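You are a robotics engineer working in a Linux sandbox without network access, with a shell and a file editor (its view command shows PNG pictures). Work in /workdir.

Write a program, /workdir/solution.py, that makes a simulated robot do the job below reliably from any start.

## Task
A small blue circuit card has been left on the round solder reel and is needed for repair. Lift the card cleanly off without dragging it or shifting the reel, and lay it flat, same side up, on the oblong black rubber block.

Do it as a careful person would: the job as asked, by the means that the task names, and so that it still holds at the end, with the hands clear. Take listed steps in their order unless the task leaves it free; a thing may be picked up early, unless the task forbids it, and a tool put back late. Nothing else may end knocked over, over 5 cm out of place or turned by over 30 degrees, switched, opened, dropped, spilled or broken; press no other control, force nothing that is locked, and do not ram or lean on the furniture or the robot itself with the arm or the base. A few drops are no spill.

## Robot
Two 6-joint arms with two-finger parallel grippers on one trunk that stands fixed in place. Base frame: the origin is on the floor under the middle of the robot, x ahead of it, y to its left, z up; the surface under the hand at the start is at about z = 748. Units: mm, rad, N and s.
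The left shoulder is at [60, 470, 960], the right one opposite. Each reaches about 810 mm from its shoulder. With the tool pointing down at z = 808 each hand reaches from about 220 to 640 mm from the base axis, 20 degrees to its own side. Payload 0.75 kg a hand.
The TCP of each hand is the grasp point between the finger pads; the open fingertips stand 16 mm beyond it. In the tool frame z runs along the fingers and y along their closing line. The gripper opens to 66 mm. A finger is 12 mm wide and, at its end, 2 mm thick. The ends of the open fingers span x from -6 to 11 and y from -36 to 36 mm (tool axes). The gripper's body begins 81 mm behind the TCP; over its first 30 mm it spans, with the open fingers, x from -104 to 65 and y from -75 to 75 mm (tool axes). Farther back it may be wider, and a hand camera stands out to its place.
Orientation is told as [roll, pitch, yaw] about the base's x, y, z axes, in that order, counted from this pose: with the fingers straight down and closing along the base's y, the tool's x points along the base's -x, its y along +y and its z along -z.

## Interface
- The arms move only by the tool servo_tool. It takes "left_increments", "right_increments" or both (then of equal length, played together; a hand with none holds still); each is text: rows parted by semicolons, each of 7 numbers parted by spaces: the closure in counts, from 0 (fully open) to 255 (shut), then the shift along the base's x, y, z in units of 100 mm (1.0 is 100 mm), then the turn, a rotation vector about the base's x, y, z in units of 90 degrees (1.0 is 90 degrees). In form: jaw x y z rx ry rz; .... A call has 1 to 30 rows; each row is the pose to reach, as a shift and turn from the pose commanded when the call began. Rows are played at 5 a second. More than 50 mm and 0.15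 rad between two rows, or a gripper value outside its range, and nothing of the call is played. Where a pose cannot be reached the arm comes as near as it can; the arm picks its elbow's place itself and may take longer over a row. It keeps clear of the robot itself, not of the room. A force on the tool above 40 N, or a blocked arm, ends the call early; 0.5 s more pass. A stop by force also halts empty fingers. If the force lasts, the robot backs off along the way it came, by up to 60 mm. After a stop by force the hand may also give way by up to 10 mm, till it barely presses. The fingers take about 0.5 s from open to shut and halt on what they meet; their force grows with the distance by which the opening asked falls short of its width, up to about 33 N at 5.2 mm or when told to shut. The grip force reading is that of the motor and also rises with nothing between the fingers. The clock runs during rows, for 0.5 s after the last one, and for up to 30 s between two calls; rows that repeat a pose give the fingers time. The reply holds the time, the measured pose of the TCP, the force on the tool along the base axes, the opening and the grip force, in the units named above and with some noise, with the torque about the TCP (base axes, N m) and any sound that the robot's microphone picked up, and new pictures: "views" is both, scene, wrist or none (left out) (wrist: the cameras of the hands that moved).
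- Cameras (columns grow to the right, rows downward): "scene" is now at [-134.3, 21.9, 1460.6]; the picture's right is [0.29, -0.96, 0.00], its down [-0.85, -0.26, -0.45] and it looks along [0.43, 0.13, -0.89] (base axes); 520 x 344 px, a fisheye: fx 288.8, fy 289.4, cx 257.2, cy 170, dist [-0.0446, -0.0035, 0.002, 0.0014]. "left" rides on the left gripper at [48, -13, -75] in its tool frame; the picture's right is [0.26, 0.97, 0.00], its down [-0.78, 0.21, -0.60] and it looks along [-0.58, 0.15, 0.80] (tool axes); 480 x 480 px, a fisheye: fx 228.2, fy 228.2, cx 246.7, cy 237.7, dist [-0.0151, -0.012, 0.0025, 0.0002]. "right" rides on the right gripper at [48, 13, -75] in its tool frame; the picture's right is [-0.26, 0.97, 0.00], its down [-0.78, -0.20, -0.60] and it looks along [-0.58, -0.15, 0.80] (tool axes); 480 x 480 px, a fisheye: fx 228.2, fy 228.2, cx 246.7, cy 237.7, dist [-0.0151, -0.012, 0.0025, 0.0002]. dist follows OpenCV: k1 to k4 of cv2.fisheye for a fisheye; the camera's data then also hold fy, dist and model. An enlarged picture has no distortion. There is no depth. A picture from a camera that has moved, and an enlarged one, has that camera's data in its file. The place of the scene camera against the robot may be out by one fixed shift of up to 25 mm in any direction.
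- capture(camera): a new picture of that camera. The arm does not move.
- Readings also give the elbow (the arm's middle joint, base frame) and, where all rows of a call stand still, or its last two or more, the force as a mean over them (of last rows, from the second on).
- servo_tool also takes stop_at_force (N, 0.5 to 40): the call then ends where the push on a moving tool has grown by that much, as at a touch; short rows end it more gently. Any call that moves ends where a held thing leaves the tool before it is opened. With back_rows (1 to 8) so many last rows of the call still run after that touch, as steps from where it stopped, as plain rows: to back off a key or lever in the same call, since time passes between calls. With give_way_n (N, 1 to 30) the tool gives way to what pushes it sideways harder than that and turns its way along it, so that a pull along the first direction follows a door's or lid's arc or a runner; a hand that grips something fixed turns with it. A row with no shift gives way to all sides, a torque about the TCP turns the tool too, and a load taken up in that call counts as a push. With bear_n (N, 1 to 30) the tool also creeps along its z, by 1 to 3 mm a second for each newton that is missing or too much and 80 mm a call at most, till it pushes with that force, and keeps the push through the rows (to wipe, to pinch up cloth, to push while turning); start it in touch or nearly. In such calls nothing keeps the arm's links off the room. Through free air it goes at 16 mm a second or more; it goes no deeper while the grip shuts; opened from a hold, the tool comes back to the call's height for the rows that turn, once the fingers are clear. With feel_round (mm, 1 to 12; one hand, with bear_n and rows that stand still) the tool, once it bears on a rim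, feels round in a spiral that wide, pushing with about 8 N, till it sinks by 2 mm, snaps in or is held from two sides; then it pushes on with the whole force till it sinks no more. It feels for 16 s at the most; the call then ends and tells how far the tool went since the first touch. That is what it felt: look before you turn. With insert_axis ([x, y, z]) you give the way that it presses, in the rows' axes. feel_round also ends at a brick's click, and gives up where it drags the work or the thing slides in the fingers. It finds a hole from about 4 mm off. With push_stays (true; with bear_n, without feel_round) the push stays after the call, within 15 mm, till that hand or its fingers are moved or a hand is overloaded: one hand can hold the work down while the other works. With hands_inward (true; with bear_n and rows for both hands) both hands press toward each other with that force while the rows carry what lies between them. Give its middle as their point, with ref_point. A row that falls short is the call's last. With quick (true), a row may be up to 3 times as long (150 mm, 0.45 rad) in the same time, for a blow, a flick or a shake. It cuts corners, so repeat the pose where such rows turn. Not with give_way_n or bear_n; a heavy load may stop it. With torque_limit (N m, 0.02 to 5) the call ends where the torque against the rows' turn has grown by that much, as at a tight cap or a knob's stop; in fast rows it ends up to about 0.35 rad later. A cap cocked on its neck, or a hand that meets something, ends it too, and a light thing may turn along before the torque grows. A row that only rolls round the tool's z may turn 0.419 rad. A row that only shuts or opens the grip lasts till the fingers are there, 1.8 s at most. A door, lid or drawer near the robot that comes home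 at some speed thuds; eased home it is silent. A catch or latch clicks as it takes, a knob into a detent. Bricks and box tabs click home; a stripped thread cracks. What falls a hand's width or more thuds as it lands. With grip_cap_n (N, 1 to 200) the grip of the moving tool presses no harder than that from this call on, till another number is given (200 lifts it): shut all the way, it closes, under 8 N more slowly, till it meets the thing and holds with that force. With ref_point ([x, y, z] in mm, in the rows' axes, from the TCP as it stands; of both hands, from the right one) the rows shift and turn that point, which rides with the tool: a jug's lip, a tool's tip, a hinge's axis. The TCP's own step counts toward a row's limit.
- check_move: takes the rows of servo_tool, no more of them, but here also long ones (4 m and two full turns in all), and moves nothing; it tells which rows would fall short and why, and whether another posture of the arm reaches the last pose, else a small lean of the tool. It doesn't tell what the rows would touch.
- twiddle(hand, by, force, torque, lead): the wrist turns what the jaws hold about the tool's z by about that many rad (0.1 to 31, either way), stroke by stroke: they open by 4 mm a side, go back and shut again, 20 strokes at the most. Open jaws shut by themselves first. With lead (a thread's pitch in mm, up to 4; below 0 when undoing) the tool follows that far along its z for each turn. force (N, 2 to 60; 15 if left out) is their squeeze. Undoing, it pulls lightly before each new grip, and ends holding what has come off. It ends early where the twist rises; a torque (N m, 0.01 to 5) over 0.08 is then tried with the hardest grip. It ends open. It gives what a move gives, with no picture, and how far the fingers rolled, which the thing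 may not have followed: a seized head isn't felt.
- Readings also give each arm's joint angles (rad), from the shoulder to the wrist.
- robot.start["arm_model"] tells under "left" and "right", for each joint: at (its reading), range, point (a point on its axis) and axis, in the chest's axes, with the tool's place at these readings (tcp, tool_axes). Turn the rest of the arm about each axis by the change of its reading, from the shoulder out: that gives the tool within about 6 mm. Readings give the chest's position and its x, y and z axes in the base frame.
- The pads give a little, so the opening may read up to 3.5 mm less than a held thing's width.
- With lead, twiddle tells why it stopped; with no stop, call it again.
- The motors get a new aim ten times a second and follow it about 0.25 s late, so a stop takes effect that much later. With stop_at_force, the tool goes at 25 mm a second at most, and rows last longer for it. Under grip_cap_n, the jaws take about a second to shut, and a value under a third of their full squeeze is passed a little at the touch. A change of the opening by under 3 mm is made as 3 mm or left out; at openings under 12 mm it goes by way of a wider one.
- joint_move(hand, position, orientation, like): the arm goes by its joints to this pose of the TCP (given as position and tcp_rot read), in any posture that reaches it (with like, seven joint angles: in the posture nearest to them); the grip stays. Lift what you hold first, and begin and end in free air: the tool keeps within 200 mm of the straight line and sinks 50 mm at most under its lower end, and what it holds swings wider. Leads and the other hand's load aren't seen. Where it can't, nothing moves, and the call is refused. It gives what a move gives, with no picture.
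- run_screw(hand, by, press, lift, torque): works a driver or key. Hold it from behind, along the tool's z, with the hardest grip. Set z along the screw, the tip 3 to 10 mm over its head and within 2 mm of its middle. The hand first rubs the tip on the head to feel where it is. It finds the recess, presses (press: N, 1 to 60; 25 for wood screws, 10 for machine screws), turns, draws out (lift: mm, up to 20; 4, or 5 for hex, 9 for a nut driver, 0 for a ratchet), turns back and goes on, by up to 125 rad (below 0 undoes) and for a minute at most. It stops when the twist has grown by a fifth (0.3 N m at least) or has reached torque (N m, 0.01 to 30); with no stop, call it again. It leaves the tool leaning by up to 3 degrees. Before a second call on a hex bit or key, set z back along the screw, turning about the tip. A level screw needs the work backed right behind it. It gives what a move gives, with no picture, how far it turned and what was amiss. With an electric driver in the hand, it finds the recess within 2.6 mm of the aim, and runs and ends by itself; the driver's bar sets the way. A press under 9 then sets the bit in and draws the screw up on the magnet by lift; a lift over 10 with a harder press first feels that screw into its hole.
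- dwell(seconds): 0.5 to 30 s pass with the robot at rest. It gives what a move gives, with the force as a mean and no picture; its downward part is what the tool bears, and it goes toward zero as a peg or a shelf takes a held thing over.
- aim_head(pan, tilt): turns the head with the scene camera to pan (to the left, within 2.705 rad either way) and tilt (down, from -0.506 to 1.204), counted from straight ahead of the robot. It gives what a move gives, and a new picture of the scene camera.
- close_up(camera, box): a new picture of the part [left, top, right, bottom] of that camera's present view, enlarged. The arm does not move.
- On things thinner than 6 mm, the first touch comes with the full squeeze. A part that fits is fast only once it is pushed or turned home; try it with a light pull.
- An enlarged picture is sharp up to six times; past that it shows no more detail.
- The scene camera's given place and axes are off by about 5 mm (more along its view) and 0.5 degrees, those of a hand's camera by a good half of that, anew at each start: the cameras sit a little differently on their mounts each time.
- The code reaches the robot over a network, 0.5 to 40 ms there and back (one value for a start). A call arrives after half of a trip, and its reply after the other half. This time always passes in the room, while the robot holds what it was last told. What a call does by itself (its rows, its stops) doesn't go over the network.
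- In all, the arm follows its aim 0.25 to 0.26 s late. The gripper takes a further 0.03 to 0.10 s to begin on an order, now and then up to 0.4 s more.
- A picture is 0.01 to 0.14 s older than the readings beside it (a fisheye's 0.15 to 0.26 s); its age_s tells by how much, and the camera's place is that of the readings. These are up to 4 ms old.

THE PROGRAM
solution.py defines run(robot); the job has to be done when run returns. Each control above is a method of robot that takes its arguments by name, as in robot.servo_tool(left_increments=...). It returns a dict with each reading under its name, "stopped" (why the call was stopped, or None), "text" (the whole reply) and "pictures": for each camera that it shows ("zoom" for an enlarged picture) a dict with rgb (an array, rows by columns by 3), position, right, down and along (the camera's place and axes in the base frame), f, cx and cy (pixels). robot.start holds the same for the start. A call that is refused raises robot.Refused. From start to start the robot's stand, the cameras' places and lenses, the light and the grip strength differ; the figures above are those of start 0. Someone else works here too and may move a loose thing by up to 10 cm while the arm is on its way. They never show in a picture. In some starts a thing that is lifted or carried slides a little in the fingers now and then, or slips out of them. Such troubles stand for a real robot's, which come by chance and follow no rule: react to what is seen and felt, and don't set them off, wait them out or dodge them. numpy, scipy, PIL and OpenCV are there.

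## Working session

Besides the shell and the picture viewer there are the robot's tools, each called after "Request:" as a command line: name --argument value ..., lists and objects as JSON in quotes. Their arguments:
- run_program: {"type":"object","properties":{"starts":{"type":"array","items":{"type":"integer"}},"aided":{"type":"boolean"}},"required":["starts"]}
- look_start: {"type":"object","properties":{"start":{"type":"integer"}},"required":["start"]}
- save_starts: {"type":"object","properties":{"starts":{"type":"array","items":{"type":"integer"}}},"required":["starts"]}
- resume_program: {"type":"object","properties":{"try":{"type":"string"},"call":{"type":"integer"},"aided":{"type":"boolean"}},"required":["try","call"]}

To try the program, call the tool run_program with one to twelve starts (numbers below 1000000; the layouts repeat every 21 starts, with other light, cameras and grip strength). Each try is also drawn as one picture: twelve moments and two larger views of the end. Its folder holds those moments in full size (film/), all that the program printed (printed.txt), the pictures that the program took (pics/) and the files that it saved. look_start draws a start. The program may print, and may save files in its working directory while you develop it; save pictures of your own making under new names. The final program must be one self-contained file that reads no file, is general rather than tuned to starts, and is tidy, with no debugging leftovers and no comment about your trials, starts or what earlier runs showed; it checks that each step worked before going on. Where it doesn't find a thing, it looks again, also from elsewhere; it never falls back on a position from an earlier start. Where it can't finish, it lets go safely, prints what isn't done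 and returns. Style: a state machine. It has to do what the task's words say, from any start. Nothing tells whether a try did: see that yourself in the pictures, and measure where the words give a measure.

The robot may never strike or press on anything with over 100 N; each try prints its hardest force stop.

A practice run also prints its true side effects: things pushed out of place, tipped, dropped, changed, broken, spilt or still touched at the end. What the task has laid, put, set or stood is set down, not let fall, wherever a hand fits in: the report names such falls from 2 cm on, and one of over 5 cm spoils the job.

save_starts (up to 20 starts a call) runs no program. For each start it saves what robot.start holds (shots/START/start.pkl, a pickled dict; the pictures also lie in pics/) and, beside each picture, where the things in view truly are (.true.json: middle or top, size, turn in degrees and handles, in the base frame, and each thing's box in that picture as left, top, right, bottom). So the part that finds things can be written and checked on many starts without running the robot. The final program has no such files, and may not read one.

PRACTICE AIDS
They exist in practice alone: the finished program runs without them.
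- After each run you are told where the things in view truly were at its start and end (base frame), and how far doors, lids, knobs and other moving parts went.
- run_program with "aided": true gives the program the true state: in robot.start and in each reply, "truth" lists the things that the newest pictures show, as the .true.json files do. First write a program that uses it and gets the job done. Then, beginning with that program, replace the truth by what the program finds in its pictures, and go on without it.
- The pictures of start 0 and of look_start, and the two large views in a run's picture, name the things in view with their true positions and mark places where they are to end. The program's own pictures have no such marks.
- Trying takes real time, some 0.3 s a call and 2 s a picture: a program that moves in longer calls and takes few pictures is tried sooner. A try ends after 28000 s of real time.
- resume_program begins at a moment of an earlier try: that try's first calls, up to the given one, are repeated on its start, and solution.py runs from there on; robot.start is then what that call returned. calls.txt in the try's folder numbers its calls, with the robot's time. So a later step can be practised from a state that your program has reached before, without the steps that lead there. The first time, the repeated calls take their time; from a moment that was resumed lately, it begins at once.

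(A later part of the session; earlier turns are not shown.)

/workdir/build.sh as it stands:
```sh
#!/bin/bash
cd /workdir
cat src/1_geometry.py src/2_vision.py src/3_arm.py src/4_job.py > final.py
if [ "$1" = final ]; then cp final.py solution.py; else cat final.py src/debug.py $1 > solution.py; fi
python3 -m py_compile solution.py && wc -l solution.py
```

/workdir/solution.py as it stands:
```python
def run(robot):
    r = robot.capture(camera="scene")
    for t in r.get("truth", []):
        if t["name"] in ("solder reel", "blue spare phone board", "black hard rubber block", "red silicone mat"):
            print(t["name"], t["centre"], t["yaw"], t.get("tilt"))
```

Request:
resume_program --try "032_start1084" --call 44 --aided true

```text
start 1084: the program ran to its end; ended at 55 s after 1 calls; force stops 0; side effects: none; picture: runs/035_start1084/film.png
truly, at the start (base frame, mm): blue spare phone board middle [430.0, -16.0, 788.0], turned -92.0 degrees; black hard rubber block middle [335.0, 75.0, 766.0], turned -80.0 degrees; solder reel middle [437.0, -24.0, 775.0], turned -90.0 degrees; zoom knob middle [345.0, 265.0, 947.0], turned to 60.0 degrees (shut 0.0, open 240.0); microscope head middle [376.0, 260.0, 939.0], slid to -0.3 (shut -20.0, open 30.0); ring lamp dial middle [328.0, 267.0, 866.0], turned to 0.0 degrees (shut 0.0, open 180.0); hot-air gun middle [378.0, 139.0, 789.0], turned -61.0 degrees; focus knob middle [515.0, 241.0, 863.0], turned to -3.2 degrees (shut -200.0, open 300.0); lid middle [376.0, 327.0, 787.0], turned -90.0 degrees; microscope middle [425.0, 349.0, 895.0], turned -98.0 degrees; green tip cleaner tin middle [376.0, 327.0, 781.0], turned -90.0 degrees; small phone display middle [344.0, -128.0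, 761.0], turned -136.0 degrees; gold screwdriver middle [373.0, -139.0, 767.0], turned -9.0 degrees; steel tweezers leaf middle [323.0, -45.0, 767.0], turned to -0.0 degrees (shut 0.0, open 4.0); red silicone mat middle [400.0, 52.0, 761.0], turned -90.0 degrees; syringe plunger middle [400.0, -148.0, 780.0], slid to 0.0 (shut 0.0, open 45.0)
truly, at the end (base frame, mm): blue spare phone board middle [341.0, 11.0, 768.0], turned -75.0 degrees; black hard rubber block middle [335.0, 75.0, 766.0], turned -80.0 degrees; solder reel middle [437.0, -24.0, 775.0], turned -90.0 degrees; burnt charging port middle [358.0, 24.0, 765.0], turned -89.0 degrees; phone board middle [371.0, 14.0, 764.0], turned -89.0 degrees; steel tweezers leaf middle [323.0, -44.0, 768.0], turned to -0.0 degrees (shut 0.0, open 4.0); steel tweezers middle [330.0, -36.0, 767.0], turned 77.0 degrees; red silicone mat middle [400.0, 52.0, 761.0], turned -90.0 degrees; small shield can middle [385.0, -65.0, 761.0], turned -90.0 degrees; narrow charging board middle [355.0, -76.0, 762.0], turned -171.0 degrees; scrap microphone board middle [401.0, -78.0, 763.0], turned -162.0 degrees; hot-air gun middle [379.0, 138.0, 789.0], turned -61.0 degrees; cream paper strip middle [371.0, -104.0, 760.0], its own corners [[358.0, -99.0, 760.0], [358.0, -109.0, 760.0], [384.0, -109.0, 760.0], [384.0, -99.0, 760.0]], 100% lying open; green wiping cloth middle [425.0, -94.0, 764.0], its own corners [[386.0, -66.0, 762.0], [387.0, -124.0, 763.0], [461.0, -120.0, 768.0], [464.0, -68.0, 768.0]], 93% lying open; small phone display middle [344.0, -128.0, 761.0], turned -136.0 degrees; gold screwdriver middle [373.0, -139.0, 767.0], turned -9.0 degrees
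truly, parts that move: zoom knob turns from 0 (shut) to 240 (open) degrees: 60 at the start, 60 to 60 on the way, 60 at the end; microscope head slides from -20 (shut) to 30 (open) mm: -0.3 at the start, -0.3 to -0.3 on the way, -0.3 at the end; ring lamp dial turns from 0 (shut) to 180 (open) degrees: 0 at the start, 0 to 0 on the way, 0 at the end; focus knob turns from -200 (shut) to 300 (open) degrees: -3.2 at the start, -3.2 to -3.2 on the way, -3.2 at the end; steel tweezers leaf turns from 0 (shut) to 4 (open) degrees: -0 at the start, -0 to -0 on the way, -0 at the end; syringe plunger slides from 0 (shut) to 45 (open) mm: 0 at the start, 0 to 0 on the way, 0 at the end
blue spare phone board [341.0, 11.0, 768.0] -75.0 7
black hard rubber block [335.0, 75.0, 766.0] -80.0 0
solder reel [437.0, -24.0, 775.0] -90.0 0
red silicone mat [400.0, 52.0, 761.0] -90.0 0
```

Request:
resume_program --try "032_start1084" --call 63 --aided true

```text
start 1084: the program ran to its end; ended at 76 s after 1 calls; force stops 0; side effects: none; picture: runs/036_start1084/film.png
truly, at the start (base frame, mm): blue spare phone board middle [430.0, -16.0, 788.0], turned -92.0 degrees; black hard rubber block middle [335.0, 75.0, 766.0], turned -80.0 degrees; solder reel middle [437.0, -24.0, 775.0], turned -90.0 degrees; zoom knob middle [345.0, 265.0, 947.0], turned to 60.0 degrees (shut 0.0, open 240.0); microscope head middle [376.0, 260.0, 939.0], slid to -0.3 (shut -20.0, open 30.0); ring lamp dial middle [328.0, 267.0, 866.0], turned to 0.0 degrees (shut 0.0, open 180.0); hot-air gun middle [378.0, 139.0, 789.0], turned -61.0 degrees; focus knob middle [515.0, 241.0, 863.0], turned to -3.2 degrees (shut -200.0, open 300.0); lid middle [376.0, 327.0, 787.0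], turned -90.0 degrees; microscope middle [425.0, 349.0, 895.0], turned -98.0 degrees; green tip cleaner tin middle [376.0, 327.0, 781.0], turned -90.0 degrees; small phone display middle [344.0, -128.0, 761.0], turned -136.0 degrees; gold screwdriver middle [373.0, -139.0, 767.0], turned -9.0 degrees; steel tweezers leaf middle [323.0, -45.0, 767.0], turned to -0.0 degrees (shut 0.0, open 4.0); red silicone mat middle [400.0, 52.0, 761.0], turned -90.0 degrees; syringe plunger middle [400.0, -148.0, 780.0], slid to 0.0 (shut 0.0, open 45.0)
truly, at the end (base frame, mm): blue spare phone board middle [340.0, 9.0, 768.0], turned -76.0 degrees; black hard rubber block middle [335.0, 77.0, 766.0], turned -79.0 degrees; solder reel middle [435.0, -22.0, 775.0], turned -90.0 degrees; phone board middle [370.0, 13.0, 764.0], turned -89.0 degrees; burnt charging port middle [358.0, 23.0, 765.0], turned -89.0 degrees; steel tweezers middle [330.0, -36.0, 767.0], turned 77.0 degrees; steel tweezers leaf middle [323.0, -44.0, 768.0], turned to -0.0 degrees (shut 0.0, open 4.0); red silicone mat middle [400.0, 52.0, 761.0], turned -90.0 degrees; green wiping cloth middle [425.0, -94.0, 764.0], its own corners [[386.0, -66.0, 762.0], [387.0, -124.0, 763.0], [461.0, -120.0, 768.0], [464.0, -68.0, 768.0]], 93% lying open; small phone display middle [344.0, -128.0, 761.0], turned -136.0 degrees; gold screwdriver middle [373.0, -139.0, 767.0], turned -9.0 degrees; syringe plunger middle [400.0, -148.0, 780.0], slid to 0.0 (shut 0.0, open 45.0); grey rubber boot middle [362.0, -157.0, 762.0], turned -115.0 degrees; stubby blue screwdriver middle [515.0, -30.0, 764.0], turned 37.0 degrees; blue side cutters middle [507.0, -82.0, 771.0], turned -90.0 degrees; black speaker box middle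 [441.0, -145.0, 764.0], turned -90.0 degrees
truly, parts that move: zoom knob turns from 0 (shut) to 240 (open) degrees: 60 at the start, 60 to 60 on the way, 60 at the end; microscope head slides from -20 (shut) to 30 (open) mm: -0.3 at the start, -0.3 to -0.3 on the way, -0.3 at the end; ring lamp dial turns from 0 (shut) to 180 (open) degrees: 0 at the start, 0 to 0 on the way, 0 at the end; focus knob turns from -200 (shut) to 300 (open) degrees: -3.2 at the start, -3.2 to -3.2 on the way, -3.2 at the end; steel tweezers leaf turns from 0 (shut) to 4 (open) degrees: -0 at the start, -0 to -0 on the way, -0 at the end; syringe plunger slides from 0 (shut) to 45 (open) mm: 0 at the start, 0 to 0 on the way, 0 at the end
blue spare phone board [340.0, 9.0, 768.0] -76.0 7
black hard rubber block [335.0, 77.0, 766.0] -79.0 0
solder reel [435.0, -22.0, 775.0] -90.0 0
red silicone mat [400.0, 52.0, 761.0] -90.0 0
```

Request:
resume_program --try "032_start1084" --call 51 --aided true

```text
start 1084: the program ran to its end; ended at 62 s after 1 calls; force stops 0; side effects: none; picture: runs/037_start1084/film.png
truly, at the start (base frame, mm): blue spare phone board middle [430.0, -16.0, 788.0], turned -92.0 degrees; black hard rubber block middle [335.0, 75.0, 766.0], turned -80.0 degrees; solder reel middle [437.0, -24.0, 775.0], turned -90.0 degrees; zoom knob middle [345.0, 265.0, 947.0], turned to 60.0 degrees (shut 0.0, open 240.0); microscope head middle [376.0, 260.0, 939.0], slid to -0.3 (shut -20.0, open 30.0); ring lamp dial middle [328.0, 267.0, 866.0], turned to 0.0 degrees (shut 0.0, open 180.0); hot-air gun middle [378.0, 139.0, 789.0], turned -61.0 degrees; focus knob middle [515.0, 241.0, 863.0], turned to -3.2 degrees (shut -200.0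, open 300.0); lid middle [376.0, 327.0, 787.0], turned -90.0 degrees; microscope middle [425.0, 349.0, 895.0], turned -98.0 degrees; green tip cleaner tin middle [376.0, 327.0, 781.0], turned -90.0 degrees; small phone display middle [344.0, -128.0, 761.0], turned -136.0 degrees; gold screwdriver middle [373.0, -139.0, 767.0], turned -9.0 degrees; steel tweezers leaf middle [323.0, -45.0, 767.0], turned to -0.0 degrees (shut 0.0, open 4.0); red silicone mat middle [400.0, 52.0, 761.0], turned -90.0 degrees; syringe plunger middle [400.0, -148.0, 780.0], slid to 0.0 (shut 0.0, open 45.0)
truly, at the end (base frame, mm): blue spare phone board middle [341.0, 11.0, 768.0], turned -75.0 degrees; black hard rubber block middle [335.0, 75.0, 766.0], turned -80.0 degrees; solder reel middle [437.0, -24.0, 775.0], turned -90.0 degrees; burnt charging port middle [358.0, 24.0, 765.0], turned -89.0 degrees; phone board middle [371.0, 14.0, 764.0], turned -89.0 degrees; steel tweezers middle [330.0, -36.0, 767.0], turned 77.0 degrees; steel tweezers leaf middle [323.0, -44.0, 768.0], turned to -0.0 degrees (shut 0.0, open 4.0); red silicone mat middle [400.0, 52.0, 761.0], turned -90.0 degrees; small shield can middle [385.0, -65.0, 761.0], turned -90.0 degrees; narrow charging board middle [355.0, -76.0, 762.0], turned -171.0 degrees; scrap microphone board middle [401.0, -78.0, 763.0], turned -162.0 degrees; cream paper strip middle [371.0, -104.0, 760.0], its own corners [[358.0, -99.0, 760.0], [358.0, -109.0, 760.0], [384.0, -109.0, 760.0], [384.0, -99.0, 760.0]], 100% lying open; green wiping cloth middle [425.0, -94.0, 764.0], its own corners [[386.0, -66.0, 762.0], [387.0, -124.0, 763.0], [461.0, -120.0, 768.0], [464.0, -68.0, 768.0]], 93% lying open; small phone display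 middle [344.0, -128.0, 761.0], turned -136.0 degrees; gold screwdriver middle [373.0, -139.0, 767.0], turned -9.0 degrees; paper scrap middle [399.0, -128.0, 760.0], its own corners [[383.0, -117.0, 760.0], [381.0, -134.0, 760.0], [415.0, -138.0, 760.0], [417.0, -121.0, 760.0]], 100% lying open
truly, parts that move: zoom knob turns from 0 (shut) to 240 (open) degrees: 60 at the start, 60 to 60 on the way, 60 at the end; microscope head slides from -20 (shut) to 30 (open) mm: -0.3 at the start, -0.3 to -0.3 on the way, -0.3 at the end; ring lamp dial turns from 0 (shut) to 180 (open) degrees: 0 at the start, 0 to 0 on the way, 0 at the end; focus knob turns from -200 (shut) to 300 (open) degrees: -3.2 at the start, -3.2 to -3.2 on the way, -3.2 at the end; steel tweezers leaf turns from 0 (shut) to 4 (open) degrees: -0 at the start, -0 to -0 on the way, -0 at the end; syringe plunger slides from 0 (shut) to 45 (open) mm: 0 at the start, 0 to 0 on the way, 0 at the end
blue spare phone board [341.0, 11.0, 768.0] -75.0 7
black hard rubber block [335.0, 75.0, 766.0] -80.0 0
solder reel [437.0, -24.0, 775.0] -90.0 0
red silicone mat [400.0, 52.0, 761.0] -90.0 0
```

Request:
resume_program --try "032_start1084" --call 55 --aided true

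```text
start 1084: the program ran to its end; ended at 66 s after 1 calls; force stops 0; side effects: board is still touched; picture: runs/038_start1084/film.png
truly, at the start (base frame, mm): blue spare phone board middle [430.0, -16.0, 788.0], turned -92.0 degrees; black hard rubber block middle [335.0, 75.0, 766.0], turned -80.0 degrees; solder reel middle [437.0, -24.0, 775.0], turned -90.0 degrees; zoom knob middle [345.0, 265.0, 947.0], turned to 60.0 degrees (shut 0.0, open 240.0); microscope head middle [376.0, 260.0, 939.0], slid to -0.3 (shut -20.0, open 30.0); ring lamp dial middle [328.0, 267.0, 866.0], turned to 0.0 degrees (shut 0.0, open 180.0); hot-air gun middle [378.0, 139.0, 789.0], turned -61.0 degrees; focus knob middle [515.0, 241.0, 863.0], turned to -3.2 degrees (shut -200.0, open 300.0); lid middle [376.0, 327.0, 787.0], turned -90.0 degrees; microscope middle [425.0, 349.0, 895.0], turned -98.0 degrees; green tip cleaner tin middle [376.0, 327.0, 781.0], turned -90.0 degrees; small phone display middle [344.0, -128.0, 761.0], turned -136.0 degrees; gold screwdriver middle [373.0, -139.0, 767.0], turned -9.0 degrees; steel tweezers leaf middle [323.0, -45.0, 767.0], turned to -0.0 degrees (shut 0.0, open 4.0); red silicone mat middle [400.0, 52.0, 761.0], turned -90.0 degrees; syringe plunger middle [400.0, -148.0, 780.0], slid to 0.0 (shut 0.0, open 45.0)
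truly, at the end (base frame, mm): blue spare phone board middle [341.0, 11.0, 768.0], turned -75.0 degrees; black hard rubber block middle [335.0, 75.0, 766.0], turned -80.0 degrees; solder reel middle [436.0, -23.0, 775.0], turned -90.0 degrees; burnt charging port middle [358.0, 23.0, 765.0], turned -89.0 degrees; phone board middle [371.0, 14.0, 764.0], turned -89.0 degrees; steel tweezers middle [330.0, -36.0, 767.0], turned 77.0 degrees; steel tweezers leaf middle [323.0, -44.0, 768.0], turned to -0.0 degrees (shut 0.0, open 4.0); red silicone mat middle [400.0, 52.0, 761.0], turned -90.0 degrees; small shield can middle [385.0, -65.0, 761.0], turned -90.0 degrees; narrow charging board middle [355.0, -76.0, 762.0], turned -171.0 degrees; scrap microphone board middle [401.0, -78.0, 763.0], turned -162.0 degrees; cream paper strip middle [371.0, -104.0, 760.0], its own corners [[358.0, -99.0, 760.0], [358.0, -109.0, 760.0], [384.0, -109.0, 760.0], [384.0, -99.0, 760.0]], 100% lying open; green wiping cloth middle [425.0, -94.0, 764.0], its own corners [[386.0, -66.0, 762.0], [387.0, -124.0, 763.0], [461.0, -120.0, 768.0], [464.0, -68.0, 768.0]], 93% lying open; small phone display middle [344.0, -128.0, 761.0], turned -136.0 degrees; paper scrap middle [399.0, -128.0, 760.0], its own corners [[383.0, -117.0, 760.0], [381.0, -134.0, 760.0], [415.0, -138.0, 760.0], [417.0, -121.0, 760.0]], 100% lying open; gold screwdriver middle [373.0, -139.0, 767.0], turned -9.0 degrees
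truly, parts that move: zoom knob turns from 0 (shut) to 240 (open) degrees: 60 at the start, 60 to 60 on the way, 60 at the end; microscope head slides from -20 (shut) to 30 (open) mm: -0.3 at the start, -0.3 to -0.3 on the way, -0.3 at the end; ring lamp dial turns from 0 (shut) to 180 (open) degrees: 0 at the start, 0 to 0 on the way, 0 at the end; focus knob turns from -200 (shut) to 300 (open) degrees: -3.2 at the start, -3.2 to -3.2 on the way, -3.2 at the end; steel tweezers leaf turns from 0 (shut) to 4 (open) degrees: -0 at the start, -0 to -0 on the way, -0 at the end; syringe plunger slides from 0 (shut) to 45 (open) mm: 0 at the start, 0 to 0 on the way, 0 at the end
blue spare phone board [341.0, 11.0, 768.0] -75.0 7
black hard rubber block [335.0, 75.0, 766.0] -80.0 0
solder reel [436.0, -23.0, 775.0] -90.0 0
red silicone mat [400.0, 52.0, 761.0] -90.0 0
```

Request:
resume_program --try "032_start1084" --call 58 --aided true

```text
start 1084: the program ran to its end; ended at 69 s after 1 calls; force stops 0; side effects: board is still touched; spare board is still touched; picture: runs/039_start1084/film.png
truly, at the start (base frame, mm): blue spare phone board middle [430.0, -16.0, 788.0], turned -92.0 degrees; black hard rubber block middle [335.0, 75.0, 766.0], turned -80.0 degrees; solder reel middle [437.0, -24.0, 775.0], turned -90.0 degrees; zoom knob middle [345.0, 265.0, 947.0], turned to 60.0 degrees (shut 0.0, open 240.0); microscope head middle [376.0, 260.0, 939.0], slid to -0.3 (shut -20.0, open 30.0); ring lamp dial middle [328.0, 267.0, 866.0], turned to 0.0 degrees (shut 0.0, open 180.0); hot-air gun middle [378.0, 139.0, 789.0], turned -61.0 degrees; focus knob middle [515.0, 241.0, 863.0], turned to -3.2 degrees (shut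 -200.0, open 300.0); lid middle [376.0, 327.0, 787.0], turned -90.0 degrees; microscope middle [425.0, 349.0, 895.0], turned -98.0 degrees; green tip cleaner tin middle [376.0, 327.0, 781.0], turned -90.0 degrees; small phone display middle [344.0, -128.0, 761.0], turned -136.0 degrees; gold screwdriver middle [373.0, -139.0, 767.0], turned -9.0 degrees; steel tweezers leaf middle [323.0, -45.0, 767.0], turned to -0.0 degrees (shut 0.0, open 4.0); red silicone mat middle [400.0, 52.0, 761.0], turned -90.0 degrees; syringe plunger middle [400.0, -148.0, 780.0], slid to 0.0 (shut 0.0, open 45.0)
truly, at the end (base frame, mm): blue spare phone board middle [341.0, 11.0, 768.0], turned -75.0 degrees; black hard rubber block middle [335.0, 75.0, 766.0], turned -80.0 degrees; solder reel middle [435.0, -23.0, 775.0], turned -90.0 degrees; burnt charging port middle [358.0, 23.0, 765.0], turned -80.0 degrees; phone board middle [370.0, 13.0, 764.0], turned -89.0 degrees; steel tweezers middle [330.0, -36.0, 767.0], turned 77.0 degrees; steel tweezers leaf middle [323.0, -44.0, 768.0], turned to -0.0 degrees (shut 0.0, open 4.0); red silicone mat middle [400.0, 52.0, 761.0], turned -90.0 degrees; small shield can middle [385.0, -65.0, 761.0], turned -90.0 degrees; narrow charging board middle [355.0, -76.0, 762.0], turned -171.0 degrees; scrap microphone board middle [401.0, -78.0, 763.0], turned -162.0 degrees; cream paper strip middle [371.0, -104.0, 760.0], its own corners [[358.0, -99.0, 760.0], [358.0, -109.0, 760.0], [384.0, -109.0, 760.0], [384.0, -99.0, 760.0]], 100% lying open; green wiping cloth middle [425.0, -94.0, 764.0], its own corners [[386.0, -66.0, 762.0], [387.0, -124.0, 763.0], [461.0, -120.0, 768.0], [464.0, -68.0, 768.0]], 93% lying open; small phone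 display middle [344.0, -128.0, 761.0], turned -136.0 degrees; gold screwdriver middle [373.0, -139.0, 767.0], turned -9.0 degrees; paper scrap middle [399.0, -128.0, 760.0], its own corners [[383.0, -117.0, 760.0], [381.0, -134.0, 760.0], [415.0, -138.0, 760.0], [417.0, -121.0, 760.0]], 100% lying open
truly, parts that move: zoom knob turns from 0 (shut) to 240 (open) degrees: 60 at the start, 60 to 60 on the way, 60 at the end; microscope head slides from -20 (shut) to 30 (open) mm: -0.3 at the start, -0.3 to -0.3 on the way, -0.3 at the end; ring lamp dial turns from 0 (shut) to 180 (open) degrees: 0 at the start, 0 to 0 on the way, 0 at the end; focus knob turns from -200 (shut) to 300 (open) degrees: -3.2 at the start, -3.2 to -3.2 on the way, -3.2 at the end; steel tweezers leaf turns from 0 (shut) to 4 (open) degrees: -0 at the start, -0 to -0 on the way, -0 at the end; syringe plunger slides from 0 (shut) to 45 (open) mm: 0 at the start, 0 to 0 on the way, 0 at the end
blue spare phone board [341.0, 11.0, 768.0] -75.0 7
black hard rubber block [335.0, 75.0, 766.0] -80.0 0
solder reel [435.0, -23.0, 775.0] -90.0 0
red silicone mat [400.0, 52.0, 761.0] -90.0 0
```

Request:
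resume_program --try "032_start5088" --call 45 --aided true

```text
start 5088: the program ran to its end; ended at 58 s after 1 calls; force stops 0; side effects: none; picture: runs/040_start5088/film.png
truly, at the start (base frame, mm): blue spare phone board middle [479.0, -16.0, 788.0], turned -92.0 degrees; black hard rubber block middle [385.0, 75.0, 766.0], turned -80.0 degrees; solder reel middle [487.0, -24.0, 775.0], turned -90.0 degrees; zoom knob middle [395.0, 265.0, 947.0], turned to 60.0 degrees (shut 0.0, open 240.0); microscope head middle [426.0, 260.0, 939.0], slid to -0.3 (shut -20.0, open 30.0); ring lamp dial middle [378.0, 267.0, 866.0], turned to 0.0 degrees (shut 0.0, open 180.0); syringe plunger middle [450.0, -148.0, 780.0], slid to 0.0 (shut 0.0, open 45.0); hot-air gun middle [428.0, 139.0, 789.0], turned -61.0 degrees; gold screwdriver middle [423.0, -139.0, 767.0], turned -9.0 degrees; grey rubber boot middle [412.0, -158.0, 762.0], turned -115.0 degrees; small phone display middle [394.0, -128.0, 761.0], turned -136.0 degrees; cream paper strip middle [421.0, -104.0, 760.0], its own corners [[408.0, -99.0, 760.0], [408.0, -109.0, 760.0], [434.0, -109.0, 760.0], [434.0, -99.0, 760.0]], 100% lying open; paper scrap middle [449.0, -128.0, 760.0], its own corners [[433.0, -117.0, 760.0], [431.0, -134.0, 760.0], [465.0, -138.0, 760.0], [467.0, -121.0, 760.0]], 100% lying open; flux syringe middle [518.0, -153.0, 776.0], turned 175.0 degrees; narrow charging board middle [405.0, -76.0, 762.0], turned -171.0 degrees; black speaker box middle [491.0, -145.0, 764.0], turned -90.0 degrees
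truly, at the end (base frame, mm): blue spare phone board middle [427.0, 5.0, 767.0], turned -80.0 degrees; black hard rubber block middle [385.0, 75.0, 766.0], turned -80.0 degrees; phone board middle [421.0, 14.0, 764.0], turned -89.0 degrees; burnt charging port middle [408.0, 24.0, 765.0], turned -89.0 degrees; red silicone mat middle [450.0, 52.0, 761.0], turned -90.0 degrees; steel tweezers middle [380.0, -36.0, 767.0], turned 77.0 degrees; small shield can middle [435.0, -66.0, 761.0], turned -90.0 degrees; steel tweezers leaf middle [373.0, -45.0, 767.0], turned to -0.0 degrees (shut 0.0, open 4.0); narrow charging board middle [405.0, -76.0, 762.0], turned -171.0 degrees; scrap microphone board middle [451.0, -78.0, 763.0], turned -162.0 degrees; green wiping cloth middle [475.0, -94.0, 764.0], its own corners [[436.0, -66.0, 762.0], [437.0, -124.0, 763.0], [511.0, -120.0, 768.0], [514.0, -68.0, 768.0]], 93% lying open; cream paper strip middle [421.0, -104.0, 760.0], its own corners [[408.0, -99.0, 760.0], [408.0, -109.0, 760.0], [434.0, -109.0, 760.0], [434.0, -99.0, 760.0]], 100% lying open; paper scrap middle [449.0, -128.0, 760.0], its own corners [[433.0, -117.0, 760.0], [431.0, -134.0, 760.0], [465.0, -138.0, 760.0], [467.0, -121.0, 760.0]], 100% lying open; stubby blue screwdriver middle [565.0, -30.0, 764.0], turned 37.0 degrees; small phone display middle [394.0, -128.0, 761.0], turned -136.0 degrees; black wire offcut middle [450.0, -128.0, 761.0], turned -96.0 degrees
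truly, parts that move: zoom knob turns from 0 (shut) to 240 (open) degrees: 60 at the start, 60 to 60 on the way, 60 at the end; microscope head slides from -20 (shut) to 30 (open) mm: -0.3 at the start, -0.3 to -0.3 on the way, -0.3 at the end; ring lamp dial turns from 0 (shut) to 180 (open) degrees: 0 at the start, 0 to 0 on the way, 0 at the end; syringe plunger slides from 0 (shut) to 45 (open) mm: 0 at the start, 0 to 0 on the way, 0 at the end; steel tweezers leaf turns from 0 (shut) to 4 (open) degrees: -0 at the start, -0 to -0 on the way, -0 at the end
blue spare phone board [427.0, 5.0, 767.0] -80.0 4
black hard rubber block [385.0, 75.0, 766.0] -80.0 0
solder reel [487.0, -24.0, 775.0] -90.0 0
red silicone mat [450.0, 52.0, 761.0] -90.0 0
```

Request:
resume_program --try "032_start5088" --call 52 --aided true

```text
start 5088: the program ran to its end; ended at 63 s after 1 calls; force stops 0; side effects: spare board is still touched; picture: runs/041_start5088/film.png
truly, at the start (base frame, mm): blue spare phone board middle [479.0, -16.0, 788.0], turned -92.0 degrees; black hard rubber block middle [385.0, 75.0, 766.0], turned -80.0 degrees; solder reel middle [487.0, -24.0, 775.0], turned -90.0 degrees; zoom knob middle [395.0, 265.0, 947.0], turned to 60.0 degrees (shut 0.0, open 240.0); microscope head middle [426.0, 260.0, 939.0], slid to -0.3 (shut -20.0, open 30.0); ring lamp dial middle [378.0, 267.0, 866.0], turned to 0.0 degrees (shut 0.0, open 180.0); syringe plunger middle [450.0, -148.0, 780.0], slid to 0.0 (shut 0.0, open 45.0); hot-air gun middle [428.0, 139.0, 789.0], turned -61.0 degrees; gold screwdriver middle [423.0, -139.0, 767.0], turned -9.0 degrees; grey rubber boot middle [412.0, -158.0, 762.0], turned -115.0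 degrees; small phone display middle [394.0, -128.0, 761.0], turned -136.0 degrees; cream paper strip middle [421.0, -104.0, 760.0], its own corners [[408.0, -99.0, 760.0], [408.0, -109.0, 760.0], [434.0, -109.0, 760.0], [434.0, -99.0, 760.0]], 100% lying open; paper scrap middle [449.0, -128.0, 760.0], its own corners [[433.0, -117.0, 760.0], [431.0, -134.0, 760.0], [465.0, -138.0, 760.0], [467.0, -121.0, 760.0]], 100% lying open; flux syringe middle [518.0, -153.0, 776.0], turned 175.0 degrees; narrow charging board middle [405.0, -76.0, 762.0], turned -171.0 degrees; black speaker box middle [491.0, -145.0, 764.0], turned -90.0 degrees
truly, at the end (base frame, mm): blue spare phone board middle [427.0, 5.0, 767.0], turned -80.0 degrees; black hard rubber block middle [385.0, 75.0, 766.0], turned -80.0 degrees; phone board middle [422.0, 14.0, 764.0], turned -89.0 degrees; burnt charging port middle [409.0, 24.0, 765.0], turned -89.0 degrees; red silicone mat middle [450.0, 52.0, 761.0], turned -90.0 degrees; steel tweezers middle [380.0, -36.0, 767.0], turned 77.0 degrees; small shield can middle [435.0, -66.0, 761.0], turned -90.0 degrees; steel tweezers leaf middle [373.0, -45.0, 767.0], turned to -0.0 degrees (shut 0.0, open 4.0); narrow charging board middle [405.0, -76.0, 762.0], turned -171.0 degrees; scrap microphone board middle [451.0, -78.0, 763.0], turned -162.0 degrees; green wiping cloth middle [475.0, -94.0, 764.0], its own corners [[436.0, -66.0, 762.0], [437.0, -124.0, 763.0], [511.0, -120.0, 768.0], [514.0, -68.0, 768.0]], 93% lying open; cream paper strip middle [421.0, -104.0, 760.0], its own corners [[408.0, -99.0, 760.0], [408.0, -109.0, 760.0], [434.0, -109.0, 760.0], [434.0, -99.0, 760.0]], 100% lying open; paper scrap middle [449.0, -128.0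, 760.0], its own corners [[433.0, -117.0, 760.0], [431.0, -134.0, 760.0], [465.0, -138.0, 760.0], [467.0, -121.0, 760.0]], 100% lying open; stubby blue screwdriver middle [565.0, -30.0, 764.0], turned 37.0 degrees; small phone display middle [394.0, -128.0, 761.0], turned -136.0 degrees; black wire offcut middle [450.0, -128.0, 761.0], turned -96.0 degrees
truly, parts that move: zoom knob turns from 0 (shut) to 240 (open) degrees: 60 at the start, 60 to 60 on the way, 60 at the end; microscope head slides from -20 (shut) to 30 (open) mm: -0.3 at the start, -0.3 to -0.3 on the way, -0.3 at the end; ring lamp dial turns from 0 (shut) to 180 (open) degrees: 0 at the start, 0 to 0 on the way, 0 at the end; syringe plunger slides from 0 (shut) to 45 (open) mm: 0 at the start, 0 to 0 on the way, 0 at the end; steel tweezers leaf turns from 0 (shut) to 4 (open) degrees: -0 at the start, -0 to -0 on the way, -0 at the end
blue spare phone board [427.0, 5.0, 767.0] -80.0 4
black hard rubber block [385.0, 75.0, 766.0] -80.0 0
red silicone mat [450.0, 52.0, 761.0] -90.0 0
```

Request:
resume_program --try "032_start5088" --call 78 --aided true

```text
start 5088: the program ran to its end; ended at 96 s after 1 calls; force stops 0; side effects: board is still touched; spare board is still touched; picture: runs/042_start5088/film.png
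truly, at the start (base frame, mm): blue spare phone board middle [479.0, -16.0, 788.0], turned -92.0 degrees; black hard rubber block middle [385.0, 75.0, 766.0], turned -80.0 degrees; solder reel middle [487.0, -24.0, 775.0], turned -90.0 degrees; zoom knob middle [395.0, 265.0, 947.0], turned to 60.0 degrees (shut 0.0, open 240.0); microscope head middle [426.0, 260.0, 939.0], slid to -0.3 (shut -20.0, open 30.0); ring lamp dial middle [378.0, 267.0, 866.0], turned to 0.0 degrees (shut 0.0, open 180.0); syringe plunger middle [450.0, -148.0, 780.0], slid to 0.0 (shut 0.0, open 45.0); hot-air gun middle [428.0, 139.0, 789.0], turned -61.0 degrees; gold screwdriver middle [423.0, -139.0, 767.0], turned -9.0 degrees; grey rubber boot middle [412.0, -158.0, 762.0], turned -115.0 degrees; small phone display middle [394.0, -128.0, 761.0], turned -136.0 degrees; cream paper strip middle [421.0, -104.0, 760.0], its own corners [[408.0, -99.0, 760.0], [408.0, -109.0, 760.0], [434.0, -109.0, 760.0], [434.0, -99.0, 760.0]], 100% lying open; paper scrap middle [449.0, -128.0, 760.0], its own corners [[433.0, -117.0, 760.0], [431.0, -134.0, 760.0], [465.0, -138.0, 760.0], [467.0, -121.0, 760.0]], 100% lying open; flux syringe middle [518.0, -153.0, 776.0], turned 175.0 degrees; narrow charging board middle [405.0, -76.0, 762.0], turned -171.0 degrees; black speaker box middle [491.0, -145.0, 764.0], turned -90.0 degrees
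truly, at the end (base frame, mm): blue spare phone board middle [431.0, 6.0, 767.0], turned -82.0 degrees; black hard rubber block middle [385.0, 75.0, 766.0], turned -80.0 degrees; phone board middle [421.0, 14.0, 764.0], turned -89.0 degrees; burnt charging port middle [409.0, 24.0, 765.0], turned -89.0 degrees; red silicone mat middle [450.0, 52.0, 761.0], turned -90.0 degrees; small shield can middle [435.0, -66.0, 761.0], turned -90.0 degrees; steel tweezers middle [380.0, -36.0, 767.0], turned 77.0 degrees; steel tweezers leaf middle [373.0, -45.0, 767.0], turned to -0.0 degrees (shut 0.0, open 4.0); scrap microphone board middle [451.0, -78.0, 763.0], turned -162.0 degrees; narrow charging board middle [405.0, -76.0, 762.0], turned -171.0 degrees; green wiping cloth middle [475.0, -94.0, 764.0], its own corners [[436.0, -66.0, 762.0], [437.0, -124.0, 763.0], [511.0, -120.0, 768.0], [514.0, -68.0, 768.0]], 93% lying open; cream paper strip middle [421.0, -104.0, 760.0], its own corners [[408.0, -99.0, 760.0], [408.0, -109.0, 760.0], [434.0, -109.0, 760.0], [434.0, -99.0, 760.0]], 100% lying open; stubby blue screwdriver middle [565.0, -30.0, 764.0], turned 37.0 degrees; paper scrap middle [449.0, -128.0, 760.0], its own corners [[433.0, -117.0, 760.0], [431.0, -134.0, 760.0], [465.0, -138.0, 760.0], [467.0, -121.0, 760.0]], 100% lying open; black wire offcut middle [450.0, -128.0, 761.0], turned -96.0 degrees; small phone display middle [394.0, -128.0, 761.0], turned -136.0 degrees
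truly, parts that move: zoom knob turns from 0 (shut) to 240 (open) degrees: 60 at the start, 60 to 60 on the way, 60 at the end; microscope head slides from -20 (shut) to 30 (open) mm: -0.3 at the start, -0.3 to -0.3 on the way, -0.3 at the end; ring lamp dial turns from 0 (shut) to 180 (open) degrees: 0 at the start, 0 to 0 on the way, 0 at the end; syringe plunger slides from 0 (shut) to 45 (open) mm: 0 at the start, 0 to 0 on the way, 0 at the end; steel tweezers leaf turns from 0 (shut) to 4 (open) degrees: -0 at the start, -0 to -0 on the way, -0 at the end
blue spare phone board [431.0, 6.0, 767.0] -82.0 2
black hard rubber block [385.0, 75.0, 766.0] -80.0 0
red silicone mat [450.0, 52.0, 761.0] -90.0 0
```

```bash
cd /workdir; ./build.sh final; cmp solution.py solution_final_v5.py && echo restored
```

```text
1167 solution.py
restored
```

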